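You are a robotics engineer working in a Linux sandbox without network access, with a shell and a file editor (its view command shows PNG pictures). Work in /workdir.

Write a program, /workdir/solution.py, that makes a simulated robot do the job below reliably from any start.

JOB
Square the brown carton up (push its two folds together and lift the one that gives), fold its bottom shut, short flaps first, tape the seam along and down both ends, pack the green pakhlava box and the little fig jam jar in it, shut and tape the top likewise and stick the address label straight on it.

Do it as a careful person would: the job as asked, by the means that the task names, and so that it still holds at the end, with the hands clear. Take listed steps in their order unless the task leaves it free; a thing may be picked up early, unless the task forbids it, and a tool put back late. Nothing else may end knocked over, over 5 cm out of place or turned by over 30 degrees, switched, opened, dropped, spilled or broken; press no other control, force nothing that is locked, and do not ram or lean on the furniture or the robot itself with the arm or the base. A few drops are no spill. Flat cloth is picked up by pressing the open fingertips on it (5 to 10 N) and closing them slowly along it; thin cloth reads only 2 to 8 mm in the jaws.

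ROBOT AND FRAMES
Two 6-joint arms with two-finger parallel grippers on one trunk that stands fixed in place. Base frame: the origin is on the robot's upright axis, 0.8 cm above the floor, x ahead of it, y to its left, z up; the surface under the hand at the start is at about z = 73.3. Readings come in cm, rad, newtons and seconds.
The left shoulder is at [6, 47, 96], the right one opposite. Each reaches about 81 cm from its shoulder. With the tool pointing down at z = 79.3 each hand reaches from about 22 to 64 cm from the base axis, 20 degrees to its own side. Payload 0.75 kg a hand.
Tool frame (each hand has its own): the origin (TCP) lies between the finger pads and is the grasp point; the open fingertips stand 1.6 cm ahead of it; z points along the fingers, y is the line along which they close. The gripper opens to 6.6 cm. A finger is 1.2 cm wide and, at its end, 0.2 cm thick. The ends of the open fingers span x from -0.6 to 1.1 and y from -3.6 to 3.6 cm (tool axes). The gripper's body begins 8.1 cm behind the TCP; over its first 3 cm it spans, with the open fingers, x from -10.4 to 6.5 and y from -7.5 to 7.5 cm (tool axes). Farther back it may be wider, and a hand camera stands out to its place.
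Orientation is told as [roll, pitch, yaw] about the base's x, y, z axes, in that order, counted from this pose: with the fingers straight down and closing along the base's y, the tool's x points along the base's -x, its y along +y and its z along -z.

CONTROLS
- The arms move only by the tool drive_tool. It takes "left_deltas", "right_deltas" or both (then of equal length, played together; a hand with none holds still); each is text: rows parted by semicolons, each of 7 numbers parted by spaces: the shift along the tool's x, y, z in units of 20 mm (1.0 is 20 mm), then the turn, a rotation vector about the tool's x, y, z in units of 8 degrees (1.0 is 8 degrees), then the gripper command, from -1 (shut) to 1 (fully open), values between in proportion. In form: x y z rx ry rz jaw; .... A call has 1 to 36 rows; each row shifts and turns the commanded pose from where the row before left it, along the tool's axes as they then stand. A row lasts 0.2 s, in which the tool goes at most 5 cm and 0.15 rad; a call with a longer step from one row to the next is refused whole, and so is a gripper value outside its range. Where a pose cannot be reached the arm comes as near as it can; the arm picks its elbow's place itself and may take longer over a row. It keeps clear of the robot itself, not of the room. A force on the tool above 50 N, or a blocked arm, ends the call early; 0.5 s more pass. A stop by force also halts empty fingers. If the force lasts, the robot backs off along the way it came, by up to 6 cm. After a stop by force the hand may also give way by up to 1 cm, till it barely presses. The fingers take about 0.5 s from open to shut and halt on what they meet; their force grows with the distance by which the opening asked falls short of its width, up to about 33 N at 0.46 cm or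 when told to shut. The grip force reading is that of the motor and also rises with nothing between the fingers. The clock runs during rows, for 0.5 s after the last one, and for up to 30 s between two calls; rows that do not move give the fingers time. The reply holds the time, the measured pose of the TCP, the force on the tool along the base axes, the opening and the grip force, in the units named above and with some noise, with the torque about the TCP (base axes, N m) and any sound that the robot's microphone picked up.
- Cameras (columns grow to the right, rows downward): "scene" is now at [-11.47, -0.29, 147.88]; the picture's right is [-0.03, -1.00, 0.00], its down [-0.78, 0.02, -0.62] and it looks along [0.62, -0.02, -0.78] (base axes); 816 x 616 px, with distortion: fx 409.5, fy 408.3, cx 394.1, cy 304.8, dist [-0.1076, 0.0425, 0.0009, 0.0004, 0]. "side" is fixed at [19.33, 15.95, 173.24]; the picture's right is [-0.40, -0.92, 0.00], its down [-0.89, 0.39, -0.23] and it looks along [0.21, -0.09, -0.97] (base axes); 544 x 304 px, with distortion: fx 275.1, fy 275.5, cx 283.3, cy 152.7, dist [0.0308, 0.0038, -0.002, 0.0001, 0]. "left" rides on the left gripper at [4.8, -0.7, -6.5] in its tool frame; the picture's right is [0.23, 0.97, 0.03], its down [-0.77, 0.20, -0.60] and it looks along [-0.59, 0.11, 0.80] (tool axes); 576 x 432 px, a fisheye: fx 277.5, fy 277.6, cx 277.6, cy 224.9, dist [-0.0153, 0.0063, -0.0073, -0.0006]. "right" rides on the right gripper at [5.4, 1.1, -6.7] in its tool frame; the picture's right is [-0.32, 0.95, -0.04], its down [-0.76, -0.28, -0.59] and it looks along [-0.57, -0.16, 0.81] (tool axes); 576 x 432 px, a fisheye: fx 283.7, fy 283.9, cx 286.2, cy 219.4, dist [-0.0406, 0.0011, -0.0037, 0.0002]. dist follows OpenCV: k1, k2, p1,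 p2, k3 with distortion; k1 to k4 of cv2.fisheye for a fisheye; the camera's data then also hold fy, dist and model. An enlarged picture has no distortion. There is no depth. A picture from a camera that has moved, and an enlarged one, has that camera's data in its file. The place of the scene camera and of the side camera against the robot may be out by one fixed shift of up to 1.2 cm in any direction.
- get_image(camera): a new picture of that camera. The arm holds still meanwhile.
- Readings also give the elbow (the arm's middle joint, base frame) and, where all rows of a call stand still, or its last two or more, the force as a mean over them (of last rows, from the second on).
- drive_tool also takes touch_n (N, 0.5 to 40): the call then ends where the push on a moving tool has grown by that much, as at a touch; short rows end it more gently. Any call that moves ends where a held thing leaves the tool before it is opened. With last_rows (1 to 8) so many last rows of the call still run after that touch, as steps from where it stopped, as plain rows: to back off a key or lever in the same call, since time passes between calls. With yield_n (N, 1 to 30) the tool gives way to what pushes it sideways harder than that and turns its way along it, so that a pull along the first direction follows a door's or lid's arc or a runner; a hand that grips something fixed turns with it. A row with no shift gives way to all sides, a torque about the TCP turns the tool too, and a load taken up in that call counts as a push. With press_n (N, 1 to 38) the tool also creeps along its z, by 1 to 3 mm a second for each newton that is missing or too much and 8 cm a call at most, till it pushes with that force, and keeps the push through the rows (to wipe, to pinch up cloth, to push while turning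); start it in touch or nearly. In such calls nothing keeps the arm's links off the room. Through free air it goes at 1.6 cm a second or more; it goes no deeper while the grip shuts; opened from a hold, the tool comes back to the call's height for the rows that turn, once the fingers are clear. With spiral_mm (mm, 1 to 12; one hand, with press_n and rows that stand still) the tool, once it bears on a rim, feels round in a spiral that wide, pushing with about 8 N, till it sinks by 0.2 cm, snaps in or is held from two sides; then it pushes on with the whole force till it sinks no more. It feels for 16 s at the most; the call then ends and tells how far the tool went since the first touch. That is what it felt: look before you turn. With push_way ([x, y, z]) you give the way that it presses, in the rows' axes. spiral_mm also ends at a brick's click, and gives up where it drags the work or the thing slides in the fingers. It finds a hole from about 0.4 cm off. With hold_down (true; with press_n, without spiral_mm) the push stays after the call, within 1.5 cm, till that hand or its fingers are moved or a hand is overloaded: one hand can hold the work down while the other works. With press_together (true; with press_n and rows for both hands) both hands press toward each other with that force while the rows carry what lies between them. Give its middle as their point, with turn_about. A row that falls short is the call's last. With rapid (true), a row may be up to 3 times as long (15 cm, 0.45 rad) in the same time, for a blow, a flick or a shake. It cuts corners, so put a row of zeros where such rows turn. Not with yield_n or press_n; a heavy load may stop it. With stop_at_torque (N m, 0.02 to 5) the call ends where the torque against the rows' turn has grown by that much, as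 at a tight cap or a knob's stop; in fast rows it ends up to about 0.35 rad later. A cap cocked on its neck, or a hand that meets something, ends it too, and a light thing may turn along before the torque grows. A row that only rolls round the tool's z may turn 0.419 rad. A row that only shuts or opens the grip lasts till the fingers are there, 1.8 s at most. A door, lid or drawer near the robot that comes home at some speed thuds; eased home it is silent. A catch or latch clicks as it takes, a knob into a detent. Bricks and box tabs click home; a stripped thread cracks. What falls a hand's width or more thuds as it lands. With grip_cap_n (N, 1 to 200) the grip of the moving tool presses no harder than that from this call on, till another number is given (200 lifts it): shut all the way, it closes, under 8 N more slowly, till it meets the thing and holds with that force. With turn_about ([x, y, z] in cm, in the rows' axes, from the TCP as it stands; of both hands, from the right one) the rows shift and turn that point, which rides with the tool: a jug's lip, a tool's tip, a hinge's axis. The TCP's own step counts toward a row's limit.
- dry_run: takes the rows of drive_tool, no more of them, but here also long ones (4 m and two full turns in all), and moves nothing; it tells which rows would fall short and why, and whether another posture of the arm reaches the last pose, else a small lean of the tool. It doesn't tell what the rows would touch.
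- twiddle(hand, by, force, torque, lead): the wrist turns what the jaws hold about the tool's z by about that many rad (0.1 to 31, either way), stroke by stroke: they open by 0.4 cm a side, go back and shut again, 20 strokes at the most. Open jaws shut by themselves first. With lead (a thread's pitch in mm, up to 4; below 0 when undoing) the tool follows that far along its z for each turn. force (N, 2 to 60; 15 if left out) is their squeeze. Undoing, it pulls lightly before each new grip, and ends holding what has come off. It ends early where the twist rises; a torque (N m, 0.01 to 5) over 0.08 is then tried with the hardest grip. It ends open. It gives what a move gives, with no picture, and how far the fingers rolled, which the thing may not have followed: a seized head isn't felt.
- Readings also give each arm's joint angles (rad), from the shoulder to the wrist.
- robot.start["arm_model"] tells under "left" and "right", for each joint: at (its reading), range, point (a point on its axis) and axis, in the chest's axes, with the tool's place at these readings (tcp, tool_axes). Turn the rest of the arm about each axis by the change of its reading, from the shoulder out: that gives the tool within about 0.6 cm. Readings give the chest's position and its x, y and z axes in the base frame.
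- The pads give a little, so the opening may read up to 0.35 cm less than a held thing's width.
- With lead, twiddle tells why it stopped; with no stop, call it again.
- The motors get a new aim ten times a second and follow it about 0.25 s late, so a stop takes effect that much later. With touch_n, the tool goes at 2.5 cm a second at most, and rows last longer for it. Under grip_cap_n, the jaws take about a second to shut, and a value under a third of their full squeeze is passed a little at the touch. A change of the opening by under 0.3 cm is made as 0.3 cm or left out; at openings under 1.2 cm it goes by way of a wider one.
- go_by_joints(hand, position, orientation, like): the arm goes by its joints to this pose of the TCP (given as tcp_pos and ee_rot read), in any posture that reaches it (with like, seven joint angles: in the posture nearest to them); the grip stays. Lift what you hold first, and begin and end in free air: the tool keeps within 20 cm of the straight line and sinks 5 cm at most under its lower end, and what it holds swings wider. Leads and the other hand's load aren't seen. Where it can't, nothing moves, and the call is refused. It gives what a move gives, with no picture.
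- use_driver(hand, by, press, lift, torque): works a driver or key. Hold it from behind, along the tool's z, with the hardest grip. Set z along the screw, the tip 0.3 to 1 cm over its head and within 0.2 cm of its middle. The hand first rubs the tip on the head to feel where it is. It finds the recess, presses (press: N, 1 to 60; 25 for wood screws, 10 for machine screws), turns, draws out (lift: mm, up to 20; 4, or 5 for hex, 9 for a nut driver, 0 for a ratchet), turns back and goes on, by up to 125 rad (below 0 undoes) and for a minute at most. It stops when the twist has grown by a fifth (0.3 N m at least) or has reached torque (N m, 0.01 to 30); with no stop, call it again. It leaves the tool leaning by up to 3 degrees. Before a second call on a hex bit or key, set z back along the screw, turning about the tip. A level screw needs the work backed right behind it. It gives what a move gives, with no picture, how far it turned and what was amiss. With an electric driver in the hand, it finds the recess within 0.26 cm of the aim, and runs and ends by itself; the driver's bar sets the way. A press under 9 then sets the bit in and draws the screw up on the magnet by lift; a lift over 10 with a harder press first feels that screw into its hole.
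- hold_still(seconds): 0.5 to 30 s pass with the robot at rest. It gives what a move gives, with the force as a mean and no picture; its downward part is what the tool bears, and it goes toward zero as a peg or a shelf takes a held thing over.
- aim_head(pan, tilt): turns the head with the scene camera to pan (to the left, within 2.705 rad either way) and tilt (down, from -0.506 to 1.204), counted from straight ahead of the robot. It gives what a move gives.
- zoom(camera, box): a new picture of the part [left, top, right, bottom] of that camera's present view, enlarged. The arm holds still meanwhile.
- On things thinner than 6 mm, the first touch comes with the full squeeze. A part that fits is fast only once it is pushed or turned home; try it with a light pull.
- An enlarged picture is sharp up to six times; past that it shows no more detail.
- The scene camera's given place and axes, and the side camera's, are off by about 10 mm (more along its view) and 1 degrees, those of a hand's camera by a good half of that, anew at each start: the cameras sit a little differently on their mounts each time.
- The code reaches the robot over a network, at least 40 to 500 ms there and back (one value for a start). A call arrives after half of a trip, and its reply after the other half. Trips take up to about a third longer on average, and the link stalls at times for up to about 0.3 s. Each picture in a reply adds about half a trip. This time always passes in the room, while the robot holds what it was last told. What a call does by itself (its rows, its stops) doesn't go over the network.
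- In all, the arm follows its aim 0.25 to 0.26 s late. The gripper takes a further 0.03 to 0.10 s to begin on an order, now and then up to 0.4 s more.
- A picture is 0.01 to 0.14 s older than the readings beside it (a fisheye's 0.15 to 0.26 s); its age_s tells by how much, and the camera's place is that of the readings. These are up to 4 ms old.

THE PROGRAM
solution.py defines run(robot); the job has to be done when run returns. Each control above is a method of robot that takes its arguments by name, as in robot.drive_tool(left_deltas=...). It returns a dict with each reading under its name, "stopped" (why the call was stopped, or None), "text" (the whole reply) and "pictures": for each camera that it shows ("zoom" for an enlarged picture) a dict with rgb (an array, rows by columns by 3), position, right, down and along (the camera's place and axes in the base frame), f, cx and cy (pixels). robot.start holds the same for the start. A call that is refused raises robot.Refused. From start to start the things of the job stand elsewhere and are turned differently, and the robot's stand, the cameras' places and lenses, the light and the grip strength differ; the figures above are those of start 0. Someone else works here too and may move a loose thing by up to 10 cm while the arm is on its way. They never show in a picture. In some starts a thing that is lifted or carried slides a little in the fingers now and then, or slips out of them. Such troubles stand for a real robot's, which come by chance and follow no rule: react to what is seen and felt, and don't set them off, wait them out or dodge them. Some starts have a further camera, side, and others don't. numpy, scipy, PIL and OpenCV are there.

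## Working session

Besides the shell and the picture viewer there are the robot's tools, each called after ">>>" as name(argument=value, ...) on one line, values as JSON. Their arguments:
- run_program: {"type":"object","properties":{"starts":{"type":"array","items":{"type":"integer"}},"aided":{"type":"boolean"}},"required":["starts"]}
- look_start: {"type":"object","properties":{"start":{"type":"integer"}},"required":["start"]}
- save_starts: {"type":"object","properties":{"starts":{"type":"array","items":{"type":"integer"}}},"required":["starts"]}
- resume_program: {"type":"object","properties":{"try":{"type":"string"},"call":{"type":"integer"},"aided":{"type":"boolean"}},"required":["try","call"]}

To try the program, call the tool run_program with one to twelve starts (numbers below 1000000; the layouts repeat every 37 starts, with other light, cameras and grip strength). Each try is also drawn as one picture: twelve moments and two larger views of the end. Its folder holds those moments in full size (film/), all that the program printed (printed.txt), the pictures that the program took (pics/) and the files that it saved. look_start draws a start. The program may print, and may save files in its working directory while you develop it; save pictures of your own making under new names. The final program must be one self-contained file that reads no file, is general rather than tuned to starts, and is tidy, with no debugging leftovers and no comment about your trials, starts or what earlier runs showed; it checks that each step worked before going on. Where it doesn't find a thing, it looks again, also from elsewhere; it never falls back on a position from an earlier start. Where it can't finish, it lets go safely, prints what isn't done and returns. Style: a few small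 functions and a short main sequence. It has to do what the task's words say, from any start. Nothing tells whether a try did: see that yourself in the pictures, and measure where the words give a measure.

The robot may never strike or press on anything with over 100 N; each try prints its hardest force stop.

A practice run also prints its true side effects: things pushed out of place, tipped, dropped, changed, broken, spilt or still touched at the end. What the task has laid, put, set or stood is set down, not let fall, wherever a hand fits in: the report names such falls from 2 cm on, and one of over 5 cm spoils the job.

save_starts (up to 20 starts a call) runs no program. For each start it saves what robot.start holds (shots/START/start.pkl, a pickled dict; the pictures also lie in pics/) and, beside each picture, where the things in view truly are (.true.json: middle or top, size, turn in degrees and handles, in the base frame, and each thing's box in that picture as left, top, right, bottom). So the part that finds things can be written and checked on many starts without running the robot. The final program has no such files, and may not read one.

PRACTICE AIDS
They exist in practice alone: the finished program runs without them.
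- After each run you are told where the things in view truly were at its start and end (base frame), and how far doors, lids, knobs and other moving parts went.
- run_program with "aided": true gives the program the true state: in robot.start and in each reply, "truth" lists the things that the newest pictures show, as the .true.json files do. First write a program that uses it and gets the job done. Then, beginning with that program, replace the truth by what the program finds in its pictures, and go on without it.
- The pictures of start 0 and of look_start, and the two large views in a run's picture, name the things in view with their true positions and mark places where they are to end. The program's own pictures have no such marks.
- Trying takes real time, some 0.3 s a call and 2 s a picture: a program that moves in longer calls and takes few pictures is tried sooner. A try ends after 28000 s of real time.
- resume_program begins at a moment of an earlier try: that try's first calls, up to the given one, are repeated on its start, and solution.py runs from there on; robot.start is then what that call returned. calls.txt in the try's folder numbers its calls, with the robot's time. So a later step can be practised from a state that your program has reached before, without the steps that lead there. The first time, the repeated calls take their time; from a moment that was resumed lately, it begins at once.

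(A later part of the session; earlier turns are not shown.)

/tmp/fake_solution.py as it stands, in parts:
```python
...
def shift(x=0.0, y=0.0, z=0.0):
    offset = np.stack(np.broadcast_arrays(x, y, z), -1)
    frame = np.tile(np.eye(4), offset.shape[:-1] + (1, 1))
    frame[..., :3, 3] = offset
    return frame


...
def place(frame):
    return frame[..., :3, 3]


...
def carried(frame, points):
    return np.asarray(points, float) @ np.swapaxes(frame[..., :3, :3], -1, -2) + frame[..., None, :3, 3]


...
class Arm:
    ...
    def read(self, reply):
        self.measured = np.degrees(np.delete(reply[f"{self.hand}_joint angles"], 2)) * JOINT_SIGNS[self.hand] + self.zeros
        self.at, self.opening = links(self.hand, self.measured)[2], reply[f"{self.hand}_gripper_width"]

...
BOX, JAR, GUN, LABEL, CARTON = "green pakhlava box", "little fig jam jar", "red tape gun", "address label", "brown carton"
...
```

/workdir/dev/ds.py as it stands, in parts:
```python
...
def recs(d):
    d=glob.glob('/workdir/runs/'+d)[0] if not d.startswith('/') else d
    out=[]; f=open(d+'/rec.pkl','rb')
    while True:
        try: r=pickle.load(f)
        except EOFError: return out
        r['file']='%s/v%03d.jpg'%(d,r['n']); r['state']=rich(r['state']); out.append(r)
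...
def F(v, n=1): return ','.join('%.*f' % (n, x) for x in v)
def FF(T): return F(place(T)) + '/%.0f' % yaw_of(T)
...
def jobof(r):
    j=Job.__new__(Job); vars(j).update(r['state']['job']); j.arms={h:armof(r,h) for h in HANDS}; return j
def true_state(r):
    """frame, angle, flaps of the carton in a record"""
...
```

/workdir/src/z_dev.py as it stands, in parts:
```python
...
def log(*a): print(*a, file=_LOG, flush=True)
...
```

View /workdir/m.png

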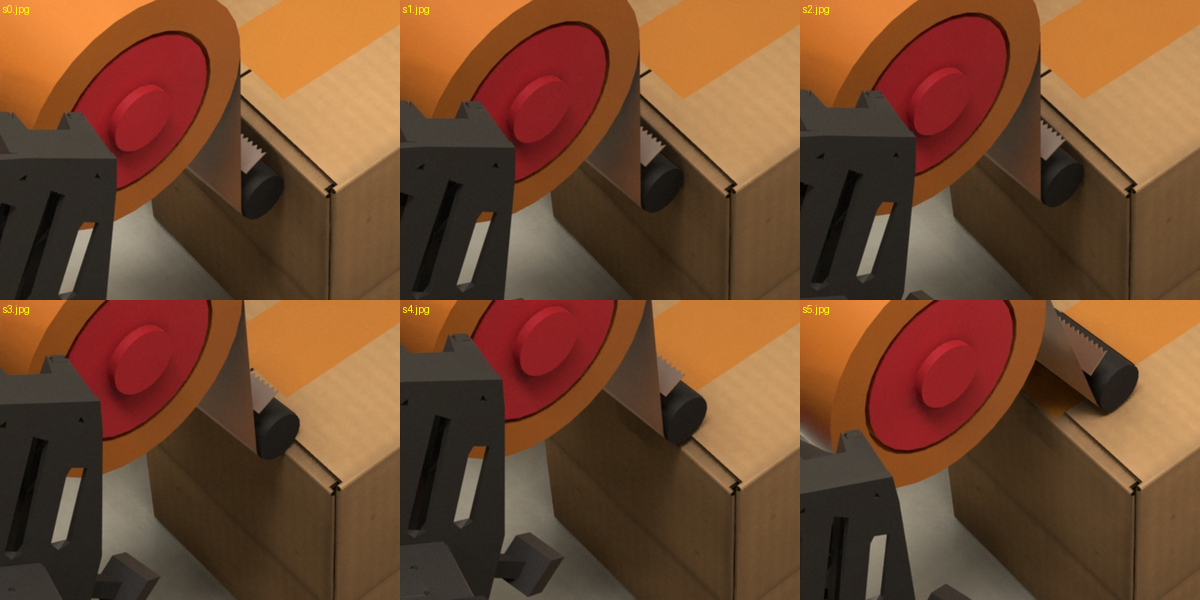

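```bash
cd /workdir
cat > /tmp/a.py <<'E'
exec(open('dev/ds.py').read())
for d in sorted(glob.glob('/workdir/runs/07[67]_*')):
    R=recs(d); print(d[-11:],[l for l in open(d+'/log.txt') if l.startswith('CAL')][0].strip())
    for i,r in enumerate(R):
        if r['kind'].startswith('held') and GUN in r['truth']:
            j=jobof(r); p=R[i-1]; p['table']=j.table; a=j.arms[RIGHT]; g=a.at@inv(a.load.grip)@shift(z=2.9); t=r['truth'][GUN]; c=true_state(p)[0]
            gb=place(inv(j.carton)@g); gt=carried(inv(c),[t['centre']])[0]
            nxt=[x for x in R[i+1:] if x['kind']==CARTON][0]; nxt['table']=j.table
            print('  ',r['n'],r['step'],'carton err',FF(inv(c)@j.carton),'gun err',F(c[:3,:3].T@(place(g)-t['centre'])),'true-believed rel',F(gt-gb),'| moved',FF(inv(c)@true_state(nxt)[0]))
E
python3 /tmp/a.py
```

```text
076_start12 CAL cam -0.65,1.51,0.88,-0.38,-1.07,0.54 -0.43,0.12,0.12,0.16,0.41,-1.56 -0.53,0.01,0.05,0.71,2.93,-4.46
   155 btape carton err -0.2,-0.4,0.0/-0 gun err -0.2,-0.9,-0.4 true-believed rel 0.0,0.3,0.4 | moved -0.7,0.2,0.0/-1
   192 btape carton err -0.2,-0.5,0.0/-0 gun err -0.2,-0.7,-0.4 true-believed rel 0.0,0.2,0.4 | moved -0.3,0.1,0.0/-1
   229 btape carton err -0.2,-0.5,0.0/-1 gun err -0.4,-0.9,-0.4 true-believed rel 0.2,0.3,0.4 | moved -0.3,0.2,0.0/-1
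   397 ttape carton err -0.3,-0.4,0.0/-0 gun err -0.4,-0.8,-0.3 true-believed rel 0.1,0.2,0.3 | moved -0.4,0.2,0.0/-1
   433 ttape carton err -0.3,-0.4,0.0/-0 gun err -0.4,-0.9,-0.3 true-believed rel 0.1,0.3,0.3 | moved -0.2,0.1,0.0/-1
   469 ttape carton err -0.3,-0.4,0.0/-0 gun err -0.5,-1.0,-0.3 true-believed rel 0.2,0.5,0.3 | moved -0.0,0.2,0.0/-1
/076_start3 CAL cam -0.26,-0.67,-1.38,0.38,0.25,0.16 -0.11,-0.07,0.20,-1.09,-0.29,-2.54 -0.59,-0.09,0.09,0.35,1.04,1.24
   160 btape carton err 0.3,-0.1,0.0/-0 gun err 0.1,-0.3,-0.3 true-believed rel 0.2,0.0,0.3 | moved -0.1,0.0,0.0/-2
   328 ttape carton err 0.1,-0.2,0.0/0 gun err 0.2,-0.2,-0.1 true-believed rel -0.1,-0.0,0.1 | moved 0.0,0.0,0.0/0
   366 ttape carton err -0.0,-0.2,0.0/0 gun err 0.3,-0.0,-0.2 true-believed rel -0.3,-0.1,0.2 | moved 0.0,0.0,0.0/0
/076_start5 CAL cam -0.65,0.93,0.68,-1.15,-0.42,0.08 -0.28,0.09,-0.02,-0.58,-1.26,-0.48 0.55,0.17,0.04,-1.48,0.00,1.72
   155 btape carton err 0.2,0.1,0.0/-1 gun err 0.2,-0.1,-0.5 true-believed rel 0.1,-0.1,0.5 | moved 0.8,0.8,0.0/1
   322 ttape carton err 0.1,0.1,0.0/0 gun err 0.1,-0.2,-0.3 true-believed rel -0.0,0.3,0.3 | moved -0.7,0.3,0.0/-1
   357 ttape carton err -0.0,0.0,0.0/0 gun err 0.2,-0.0,-0.5 true-believed rel -0.2,0.1,0.5 | moved -0.2,0.2,0.0/-2
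/076_start8 CAL cam 0.53,0.22,2.57,-0.74,-0.22,-0.50 0.27,0.07,-0.09,0.21,1.72,-2.56 0.40,-0.15,-0.04,1.55,-0.91,-0.38
   154 btape carton err -0.4,0.4,-0.0/1 gun err -0.7,0.3,-0.4 true-believed rel 0.2,0.4,0.4 | moved 0.2,0.6,0.0/0
   323 ttape carton err -0.5,0.3,0.0/0 gun err -0.5,0.4,-0.3 true-believed rel -0.0,-0.1,0.3 | moved -0.6,0.1,0.0/-2
077_start12 CAL cam -0.53,1.58,1.05,-0.37,-1.14,0.66 -0.49,0.09,0.13,0.17,0.39,-1.68 -0.45,0.01,0.13,0.73,2.98,-4.21
   155 btape carton err -0.2,-0.4,0.0/0 gun err -0.4,-1.0,-0.5 true-believed rel 0.3,0.6,0.5 | moved -0.5,0.3,0.0/0
   317 ttape carton err -0.4,-0.5,0.0/-1 gun err -0.5,-1.0,-0.4 true-believed rel 0.1,0.3,0.4 | moved -0.2,0.0,0.0/0
077_start13 CAL cam -0.23,0.92,-1.23,0.29,1.03,1.46 -2.69,0.03,-0.42,3.52,-1.29,-1.09 -1.30,0.01,-0.08,1.49,1.68,-0.08
   155 btape carton err 0.1,-0.6,-0.0/2 gun err 0.2,-0.3,0.0 true-believed rel -0.2,0.4,-0.0 | moved -0.6,-0.4,0.0/-4
   193 btape carton err -0.1,-0.6,-0.0/0 gun err 0.4,-0.4,-0.0 true-believed rel -0.5,-0.0,0.0 | moved -0.2,-0.3,0.0/-2
   373 ttape carton err 0.0,-0.4,0.0/0 gun err 0.3,-0.5,0.0 true-believed rel -0.3,0.1,-0.0 | moved -0.1,0.1,0.0/0
077_start15 CAL cam 1.23,0.52,0.04,-0.69,0.60,0.81 0.15,-0.05,-0.25,-1.64,-1.64,0.51 0.85,-0.03,-0.14,-2.63,0.69,-1.50
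077_start17 CAL cam -0.86,0.90,1.72,-0.31,0.62,-0.49 -0.20,-0.02,0.01,1.11,1.95,-0.85 0.19,-0.11,-0.14,1.50,0.27,-1.35
   162 btape carton err -0.4,0.2,0.0/1 gun err -0.5,0.1,-0.3 true-believed rel 0.1,0.4,0.3 | moved -0.9,0.3,0.0/0
   328 ttape carton err -0.5,0.1,0.0/1 gun err -0.6,0.0,-0.2 true-believed rel 0.1,0.4,0.2 | moved -0.5,0.2,0.0/-1
   369 ttape carton err -0.6,0.1,0.0/0 gun err -0.7,-0.1,-0.0 true-believed rel 0.1,0.4,0.0 | moved -0.1,0.1,0.0/-1
   415 ttape carton err -0.5,0.1,0.0/1 gun err -0.6,-0.0,-0.1 true-believed rel 0.1,0.4,0.1 | moved -0.1,0.0,0.0/-1
077_start19 CAL cam 1.86,2.18,3.89,-0.46,-0.48,-0.20 0.55,-0.12,-0.10,-2.11,2.20,3.97 0.37,-0.03,0.12,0.05,2.29,-0.83
   157 btape carton err -0.4,-0.4,-0.0/0 gun err -0.7,-0.9,-0.4 true-believed rel 0.2,0.5,0.4 | moved -1.9,0.4,0.0/-1
   172 btape carton err -0.5,-0.5,-0.0/0 gun err -0.5,-0.7,-0.6 true-believed rel -0.1,0.3,0.6 | moved 1.7,1.0,0.0/4
```

```bash
cd /workdir && grep -H '^CAL' runs/07[2-5]*/log.txt | sed 's/runs.//; s/.log.txt//' | cut -c1-190 | sort -t_ -k2,2V | awk -F_ '{k=$2; sub(/:.*/,"",k); if(!(k in s)||k=="start13"){s[k]=1; print}}'; grep '15[14] SEE' runs/077_start13/log.txt; ls runs/077_start13/pics | head -8 | tr '\n' ' '
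```

```text
072_start1:CAL 31 0.4,1.2,15.2 cam -1.26,0.70,0.10,-0.36,0.16,0.42 -0.46,-0.03,-0.16,1.59,-0.06,-4.36 -0.50,-0.11,0.03,2.03,-0.05,-1.88
075_start2:CAL 31 0.5,1.3,7.5 cam 1.69,0.43,-0.54,-0.67,0.01,-0.25 -0.67,0.08,0.10,-0.11,-2.03,-1.25 -0.53,0.11,-0.22,0.21,0.41,0.07
075_start4:CAL 30 0.4,1.3,8.2 cam 1.37,-0.70,-0.55,0.65,0.86,0.33 -0.87,0.08,-0.00,0.58,-1.85,-1.10 -0.28,0.12,0.17,-0.58,0.94,-0.20
073_start7:CAL 29 0.5,1.9,10.4 cam 0.56,0.11,-2.75,-0.76,0.24,-0.04 -1.54,0.13,0.07,3.29,0.84,1.20 -0.92,0.07,0.04,2.08,2.59,1.02
073_start10:CAL 31 0.5,1.3,8.2 cam -0.70,-0.51,-1.57,0.07,0.01,0.13 0.25,0.17,-0.01,0.23,2.95,1.35 1.04,0.24,-0.07,-0.91,0.57,1.36
072_start11:CAL 32 0.4,1.0,1.6 cam -0.17,-0.61,-0.08,-0.26,-0.51,-0.40 -0.22,0.12,-0.10,-0.47,-1.50,-2.44 0.51,0.14,-0.04,-1.62,0.03,-1.33
072_start13:CAL 31 0.6,1.4,2.0 cam -1.59,0.21,0.55,0.31,-0.38,-1.75 -2.57,0.07,-0.42,3.50,-1.41,-1.18 -1.20,-0.07,-0.19,1.50,1.59,-0.13
073_start13:CAL 31 0.6,1.4,2.1 cam -1.64,0.37,0.48,0.08,-0.39,-1.70 -2.59,0.08,-0.36,3.55,-1.24,-1.21 -1.21,-0.10,-0.11,1.40,1.72,-0.46
073_start14:CAL 31 0.3,0.8,1.6 cam 0.09,-0.25,-0.98,-0.20,-0.50,0.33 -0.05,-0.01,0.08,1.07,-1.81,0.75 -0.58,-0.16,-0.09,3.10,-3.77,1.47
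072_start16:CAL 30 0.5,1.0,1.6 cam -0.49,0.47,-1.33,0.65,-0.42,0.49 0.17,0.04,0.09,-1.16,0.47,-0.13 0.74,0.07,0.25,-2.56,0.79,1.30
072_start19:CAL 27 0.3,1.0,1.5 cam 0.24,-1.80,-4.11,0.16,0.37,0.50 0.69,-0.08,-0.06,-2.17,2.32,4.18 0.22,-0.04,0.09,0.05,2.31,-1.20
  151 SEE carton s q1.09 41.0,-13.0,75.2/-51 d 0.0,-0.1,0.0/-0 v 90 err -0.6,-0.5/2.4 bb=46 bf=46 bl=86 br=86 wl=89 wr=89
  154 SEE carton s q0.96 41.1,-13.0,75.2/-51 d 0.0,0.1,0.0/-0 v 90 err -0.5,-0.4/2.3 bb=46 bf=46 bl=86 br=86 wl=89 wr=89
```

```bash
cd /workdir && wc -l src/*.py && cat src/a_geometry.py src/b_arms.py
```

```text
  183 src/a_geometry.py
  240 src/b_arms.py
   86 src/c_things.py
  302 src/d_vision.py
  653 src/e_steps.py
  134 src/z_dev.py
 1598 total
"""Erects, packs, tapes and labels a carton with two arms.

Lengths are in cm, angles in degrees, forces in newtons; poses are 4 x 4 matrices, alone or stacked.
A hand's pose is that of the point between its fingertips. A carton's frame has x along its
length, from the left hand's end to the right hand's, y away from the robot and z up.
"""
from collections import namedtuple
from contextlib import suppress

import cv2
import numpy as np
from numpy.linalg import inv, norm
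from scipy.optimize import differential_evolution, least_squares, lsq_linear
from scipy.spatial.transform import Rotation


class Trouble(Exception):
    """A step did not come out as it should."""


class OutOfReach(Trouble):
    """An arm could not take a pose."""


# ------------------------------------------------------------------ geometry

X, Y, Z = range(3)


def sin(angle):
    return np.sin(np.radians(angle))


def cos(angle):
    return np.cos(np.radians(angle))


def atan(y, x):
    return np.degrees(np.arctan2(y, x))


def wrap(angle, period=360):
    return (angle + period / 2) % period - period / 2


def shift(x=0.0, y=0.0, z=0.0):
    offset = np.stack(np.broadcast_arrays(x, y, z), -1)
    frame = np.tile(np.eye(4), offset.shape[:-1] + (1, 1))
    frame[..., :3, 3] = offset
    return frame


def spin(axis, angle):
    frame, i, j = np.tile(np.eye(4), np.shape(angle) + (1, 1)), (axis + 1) % 3, (axis + 2) % 3
    frame[..., i, i] = frame[..., j, j] = cos(angle)
    frame[..., j, i], frame[..., i, j] = sin(angle), -sin(angle)
    return frame


def spot(x, y, z, yaw):
    return shift(x, y, z) @ spin(Z, yaw)


def aim(x, y, z, bearing, dip, roll=0):
    """A hand at (x, y, z) that points along the bearing and down by dip, its camera underneath."""
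    return spot(x, y, z, bearing) @ spin(Y, 90 + np.asarray(dip)) @ spin(Z, roll)


def place(frame):
    return frame[..., :3, 3]


def yaw_of(frame):
    return atan(frame[..., 1, 0], frame[..., 0, 0])


def carried(frame, points):
    return np.asarray(points, float) @ np.swapaxes(frame[..., :3, :3], -1, -2) + frame[..., None, :3, 3]


def difference(goal, frame):
    """Shift and rotation vector, in base axes, that take frame to goal."""
    turn = Rotation.from_matrix(goal[..., :3, :3] @ np.swapaxes(frame[..., :3, :3], -1, -2))
    return np.concatenate([place(goal) - place(frame), turn.as_rotvec(degrees=True)], -1)


def moved(frame, step):
    result = shift(*step[:3]) @ frame
    result[:3, :3] = Rotation.from_rotvec(step[3:], degrees=True).as_matrix() @ frame[:3, :3]
    return result


def grid(*axes):
    return [values.ravel() for values in np.meshgrid(*axes)]


def corners(size):
    return np.column_stack(grid((-0.5, 0.5), (-0.5, 0.5), (0, 1))) * size


def drum(radius, bottom, top):
    angles, heights = grid(np.arange(0, 360, 15), (bottom, top))
    return np.column_stack([radius * cos(angles), radius * sin(angles), heights])


Block = namedtuple("Block", "frame size")  # stands on its frame's origin


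def clearance(balls, blocks):
    """The least gap between balls (x, y, z, radius) and blocks."""
    least = np.full(balls.shape[:-2], np.inf)
    for frame, size in blocks:
        beyond = abs(carried(inv(frame @ shift(z=size[2] / 2)), balls[..., :3])) - np.divide(size, 2)
        gaps = norm(np.maximum(beyond, 0), axis=-1) + np.minimum(beyond.max(-1), 0) - balls[..., 3]
        least = np.minimum(least, gaps.min(-1))
    return least


def balls_at(frame, balls):
    centres = carried(frame, balls[:, :3])
    return np.concatenate([centres, np.broadcast_to(balls[:, 3:], centres.shape[:-1] + (1,))], -1)


# ------------------------------------------------------------------ the arms' build
< truncated lines 193-221 >
...s(joints, -1, 0)
    elbow = SHOULDER[hand] @ spin(Z, q[0]) @ spin(Y, q[1]) @ shift(ELBOW_OFFSET, 0, UPPER_ARM)
    wrist = elbow @ spin(Y, q[2]) @ shift(z=FOREARM)
    return elbow, wrist, wrist @ spin(Z, q[3]) @ spin(Y, q[4]) @ spin(Z, q[5]) @ WRIST_TO_TIPS


def postures(hand, pose):
    """Both sets of joint angles for a pose, and the room that each has to spare, roughly in cm."""
    x, y, z = np.moveaxis(place(inv(SHOULDER[hand]) @ pose @ inv(WRIST_TO_TIPS)), -1, 0)
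    upper, kink, span = np.hypot(UPPER_ARM, ELBOW_OFFSET), atan(ELBOW_OFFSET, UPPER_ARM), norm([x, y, z], axis=0)
    bend = np.degrees(np.arccos(np.clip((span ** 2 - upper ** 2 - FOREARM ** 2) / (2 * upper * FOREARM), -1, 1)))
    lean = atan(np.hypot(x, y), z) - atan(FOREARM * sin(bend), upper + FOREARM * cos(bend))
    w = spin(Y, -lean - bend) @ spin(Z, -atan(y, x)) @ pose
    one = np.stack([atan(y, x), lean - kink, bend + kink, atan(w[..., 1, 2], w[..., 0, 2]),
                    atan(norm(w[..., :2, 2], axis=-1), w[..., 2, 2]), atan(w[..., 2, 1], -w[..., 2, 0])], -1)
    both = np.stack([one, wrap(one * [1, 1, 1, 1, -1, 1] + [0, 0, 0, 180, 0, 180])])
    room = np.minimum(both - LOWEST, HIGHEST - both)[..., [1, 3, 4, 5]].min(-1) / 2
    return both, np.minimum(room, np.minimum(59 - span, span - 16))


def jacobian(hand, joints, point=np.eye(4)):
    poses = links(hand, joints + 0.01 * np.eye(7, 6))[2] @ point
    return poses[6], difference(poses[:6], poses[6]).T / 0.01


def weight_torques(hand, joints, load):
    elbow, wrist, tips = (place(frame)[:, 2] for frame in links(hand, joints + 0.01 * np.eye(7, 6)))
    energy = 0.0981 * (0.7 * elbow + 0.92 * wrist + (0.28 + load) * tips)
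    return (energy[:6] - energy[6]) / np.radians(0.01)


# ------------------------------------------------------------------ moving the arms

Way = namedtuple("Way", "poses jaw push", defaults=(None, 0))  # jaw: opening; push: force in base axes
Load = namedtuple("Load", "name thing grip mass balls nose", defaults=[np.eye(4)])  # grip, nose: in the thing's frame
NO_LOAD = Load(None, None, np.eye(4), 0, np.empty((0, 4)))
ROW_TIME, ROWS_PER_CALL, WIDE_OPEN = 0.2, 36, 6.6


class Arm:
    """One arm: what it was last told, and how to tell it more."""

    def __init__(self, hand, reply):
        self.hand, self.load = hand, NO_LOAD
        self.zeros = np.zeros(6)  # what the joints' readings are out by
        self.read(reply)
        self.jaw = self.opening
        self.start_anew()

    def read(self, reply):
        self.measured = np.degrees(np.delete(reply[f"{self.hand}_joint angles"], 2)) * JOINT_SIGNS[self.hand] + self.zeros
        self.at, self.opening = links(self.hand, self.measured)[2], reply[f"{self.hand}_gripper_width"]

    @property
    def nose(self):
        """Where the hand, or what it holds, meets the work; in the hand's frame."""
        return inv(self.load.grip) @ self.load.nose

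    def tcp(self, joints):
        """The pose that the robot reads at these joint angles."""
        return links(self.hand, joints - self.zeros)[2] @ TIPS_TO_TCP

    def start_anew(self):
        self.pose, self.joints, self.sent = self.at, self.measured, self.tcp(self.measured)
        self.push, self.trend, self.adrift = np.zeros(3), np.zeros(6), True

    def balls(self, joints, jaw):
        elbow, wrist, tips = links(self.hand, joints)
        forearm = np.array([(0, 0, -depth, 4) for depth in range(5, 31, 5)])
        return np.concatenate([balls_at(tips, hand_balls(jaw)), balls_at(wrist, forearm),
                               balls_at(tips @ inv(self.load.grip), self.load.balls)], -2)

    def follow(self, pose, before):
        """Joint angles within a stride of those before. Where these can't give the pose, the hand leans about its nose."""
        lowest = LOWEST + np.array([0, 0, 20, 0, 0, 0]) * self.load.mass  # a loaded arm should not stretch
        weights, joints = np.array([1, 1, 1, 0.07, 0.07, 0.07]), np.clip(before, lowest, HIGHEST)
        bounds = np.clip([joints - STRIDE, joints + STRIDE], lowest, HIGHEST)
        for _ in range(3):
            now, slopes = jacobian(self.hand, joints, self.nose)
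            terms = np.vstack([slopes * weights[:, None], 0.003 * np.eye(6)])
            wanted = np.concatenate([difference(pose @ self.nose, now) * weights, 0.003 * (before - joints)])
            joints = joints + lsq_linear(terms, wanted, bounds - joints, "bvls").x
        return joints

    def row(self, joints, jaw, push):
        """The row that leads to these joint angles, allowing for sag, friction and the wanted push."""
        self.trend = np.clip(self.trend + (joints - self.joints) / 0.17, -1, 1)
        self.joints, self.jaw, self.push = joints, jaw, push
        self.pose, slopes = links(self.hand, joints)[2], jacobian(self.hand, joints, self.nose)[1]
        weight = weight_torques(self.hand, joints, self.load.mass)
        lead = weight * SAG + self.trend * (FRICTION + abs(weight) * LOAD_FRICTION)
        lead += np.degrees(push @ slopes[:3]) / 100 / STIFFNESS
        step = difference(inv(self.sent) @ self.tcp(joints + lead), np.eye(4))
        step = np.round(step / max(1, norm(step[:3]) / 4.9, norm(step[3:]) / 8.5), 3)
        self.sent = self.sent @ moved(np.eye(4), step)
        return " ".join(f"{value:.6f}" for value in (*step[:3] / 2, *step[3:] / 8, np.clip(2 * jaw / WIDE_OPEN - 1, -1, 1)))

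    def posture_for(self, poses):
        """Joint angles for the first of the poses from which the others are followed best."""
        between = [moved(a, part * difference(b, a)) for a, b in zip(poses, poses[1:]) for part in np.arange(0, 1, 0.2)]
        both, room = postures(self.hand, np.array([*between, poses[-1]]))
        turning = abs(np.diff(both, axis=1)).sum((1, 2)) + abs(both[:, 0] - self.joints).sum(1) / 2
        joints = both[np.argmin(turning + abs(both[:, 0, [3, 5]]).sum(1) - 400 * np.minimum(room, 0).mean(1)), 0]
        for _ in range(3):
            joints = self.follow(poses[0], joints)
        return joints

    def route(self, goal, jaw, blocks, other):
        """A path of joint angles to the goal, straight or by one waypoint, clear of blocks and the other arm."""
        spread = np.linspace(0, 1, 300)[:, None] ** 0.5 * [25, 25, 25, 50, 40, 50]
        vias = (self.joints + goal) / 2 + np.random.default_rng(0).normal(size=spread.shape) * spread
        best = None
        for batch in np.split(np.clip(vias, LOWEST, HIGHEST), [1, 60, 120, 180, 240]):
            paths = np.concatenate([np.linspace(self.joints, batch, 16)[:-1], np.linspace(batch, goal, 16)])
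            balls = self.balls(paths, jaw)
            gaps = np.minimum(clearance(balls, blocks), gap_between(balls, other))
            gone, left = (norm(balls - balls[end], axis=-1).max(-1) for end in (0, -1))
            wanted = np.minimum(3, np.minimum(gaps[0] + gone / 8, gaps[-1] + left / 8) - 0.5)
            lack = np.maximum(wanted - gaps, 0).max(0)
            costs = 300 * lack + norm(np.diff(balls, axis=0), axis=-1).max(-1).sum(0)
            pick = costs.argmin()
            if best is None or costs[pick] < best[0]:
                best = costs[pick], lack[pick], paths[:, pick]
            if best[1] < 0.1:
                break
        if best[1] > 2:
            raise Trouble(f"the {self.hand} arm finds no free way")
        return best[2]

    def paced(self, path):
        """The path at one set of joint angles for each row."""
        poses = links(self.hand, path)[2]
        steps = difference(poses[1:], poses[:-1])
        rows = np.max([abs(np.diff(path, axis=0)).max(1) / STRIDE, norm(steps[:, :3], axis=1) / 4,
                       norm(steps[:, 3:], axis=1) / 7.5], 0) * (1.4 if self.load.name else 1)
        clock = np.cumsum([0, *rows])
        ticks = np.linspace(0, clock[-1], int(clock[-1]) + 2)[1:]
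        return np.column_stack([np.interp(ticks, clock, joint) for joint in path.T])


def gap_between(balls, others):
    a, b = balls[..., :, None, :], others[..., None, :, :]
    return (norm(a[..., :3] - b[..., :3], axis=-1) - a[..., 3] - b[..., 3]).min((-1, -2))


def padded(values, length):
    return [values[min(i, len(values) - 1)] for i in range(length)]


class Arms(dict):
    """Both arms, by hand."""

    def __init__(self, robot):
        super().__init__({hand: Arm(hand, robot.start) for hand in HANDS})
        self.robot, self.report = robot, ""

    def call(self, control, **arguments):
        reply = getattr(self.robot, control)(**arguments)
        self.report = reply["text"]
        halted = reply["stopped"] or "out of reach" in self.report
        for arm in self.values():
            arm.read(reply)
            if halted:
                arm.start_anew()
        if halted:
            raise Trouble(reply["stopped"]) if reply["stopped"] else OutOfReach("a pose was out of reach")

    def play(self, tracks, **options):
        length = max(map(len, tracks.values()))
        for first in range(0, length, ROWS_PER_CALL):
            rows = {f"{hand}_deltas": ";".join(self[hand].row(*state) for state in padded(track, length)[first:][:ROWS_PER_CALL])
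                    for hand, track in tracks.items()}
            self.call("drive_tool", **rows, **options)

    def spaced(self, ways, speed):
        """For each row along the ways, each hand's pose, opening and push."""
        stops = {}
        for hand, way in ways.items():
            arm, poses = self[hand], np.reshape(way.poses, (-1, 4, 4))
            jaws = np.broadcast_to(arm.jaw if way.jaw is None else way.jaw, len(poses))
            stops[hand] = [(arm.pose, arm.jaw, arm.push), *zip(poses, jaws, np.broadcast_to(way.push, (len(poses), 3)))]
        length = max(map(len, stops.values()))
        for i in range(length - 1):
            legs = {hand: padded(stops[hand], length)[i:i + 2] for hand in ways}
            steps = {hand: difference(end[0], begin[0]) for hand, (begin, end) in legs.items()}
            seconds = max(max(norm(step[:3]) / speed, norm(step[3:]) / min(5 * speed, 34)) for step in steps.values())
            for part in np.linspace(0, 1, int(seconds / ROW_TIME) + 2)[1:]:
                yield {hand: (moved(begin[0], part * steps[hand]), *(a + part * (b - a) for a, b in zip(begin[1:], end[1:])))
                       for hand, (begin, end) in legs.items()}

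    def glide(self, ways, speed=8):
        """Moves the hands in step and in straight lines through the poses of their ways."""
        joints = {hand: self[hand].follow(self[hand].pose, self[hand].measured) for hand in ways}
        tracks = {hand: [] for hand in ways}
        for goals in self.spaced(ways, speed):
            for _ in range(20):
                before = dict(joints)
                for hand, (pose, jaw, push) in goals.items():
                    joints[hand] = self[hand].follow(pose, before[hand])
                    tracks[hand].append((joints[hand], jaw, push))
                if all(abs(joints[hand] - before[hand]).max() < STRIDE - 0.01 for hand in ways):
                    break
            for hand in ways:
                if norm(place((links(hand, joints[hand])[2] - goals[hand][0]) @ self[hand].nose)) > 1:
                    raise OutOfReach(f"the work is out of the {hand} hand's reach")
        self.play(tracks)

    def move(self, hand, poses, jaw=None, push=0, speed=8):
        self.glide({hand: Way(poses, jaw, push)}, speed)

    def insist(self, ways):
        """Goes pose by pose against a resistance, each time aiming farther by what was missing."""
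        leads = {hand: place(self[hand].pose - self[hand].at) for hand in ways}
        for i in range(max(len(way.poses) for way in ways.values())):
            goals = {hand: way.poses[min(i, len(way.poses) - 1)] for hand, way in ways.items()}
            self.glide({hand: Way(shift(*leads[hand]) @ goals[hand]) for hand in ways}, speed=5)
            for hand in ways:
                lead = leads[hand] + place(goals[hand] - self[hand].at)
                leads[hand] = lead / max(1, norm(lead) / 4)

    def travel(self, ways, blocks):
        """Takes the hands through free air to the first poses of their ways."""
        standing = {hand: arm.balls(arm.joints, arm.jaw) for hand, arm in self.items()}
        tracks = {}
        for hand, way in ways.items():
            arm, other = self[hand], RIGHT if hand == LEFT else LEFT
            jaw = arm.jaw if way.jaw is None else way.jaw
            goal = arm.posture_for(np.reshape(way.poses, (-1, 4, 4)))
            path = arm.paced(arm.route(goal, max(jaw, arm.jaw), blocks, standing[other]))
            tracks[hand] = [(joints, width, np.zeros(3)) for joints, width in zip(path, np.linspace(arm.jaw, jaw, len(path) + 1)[1:])]
            standing[hand] = arm.balls(goal, jaw)
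        length = max(map(len, tracks.values()))
        sweeps = [self[hand].balls(np.array([state[0] for state in padded(track, length)]), WIDE_OPEN) for hand, track in tracks.items()]
        together = len(sweeps) == 1 or gap_between(*sweeps).min() > 2
        for group in [tracks] if together else [dict([item]) for item in tracks.items()]:
            self.sweep(group)
        for hand in ways:
            if self[hand].adrift or abs(self[hand].measured - self[hand].joints).max() > 60 or norm(place(self[hand].pose - self[hand].at)) > 1:
                self.settle(self[hand])

    def sweep(self, tracks):
        """Plays tracks through free air. Rows may fail where a wrist is straight; that place is passed by the joints."""
        try:
            self.play(tracks)
        except OutOfReach:
            hand, track = max(tracks.items(), key=lambda item: len(item[1]))
            reached = norm(difference(links(hand, np.array([state[0] for state in track]))[2], self[hand].at), axis=1).argmin()
            tracks = {hand: track[reached + 2:] or track[-1:] for hand, track in tracks.items()}
            for hand, track in tracks.items():
                self[hand].row(*track[0])
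                self.settle(self[hand])
            self.play(tracks)

    def settle(self, arm):
        """In free air: gives the robot the arm's pose and posture outright, for the rows to count from."""
        arm.sent, arm.adrift = arm.tcp(arm.joints), False
        angles = Rotation.from_matrix((arm.sent @ spin(Y, 180))[:3, :3]).as_euler("xyz")
        self.call("go_by_joints", hand=arm.hand, position=place(arm.sent).tolist(), orientation=angles.tolist(),
                  like=np.insert(np.radians(arm.joints) * JOINT_SIGNS[arm.hand], 2, 0).tolist())
        self.move(arm.hand, arm.pose)

    def grip(self, hand, jaw, force=200):
        """Opens or shuts the fingers and returns the opening that they come to."""
        arm = self[hand]
        self.play({hand: [(arm.joints, jaw, arm.push)] * 3}, grip_cap_n=force)
        return arm.opening

    def wait(self, seconds):
        self.call("hold_still", seconds=seconds)
```

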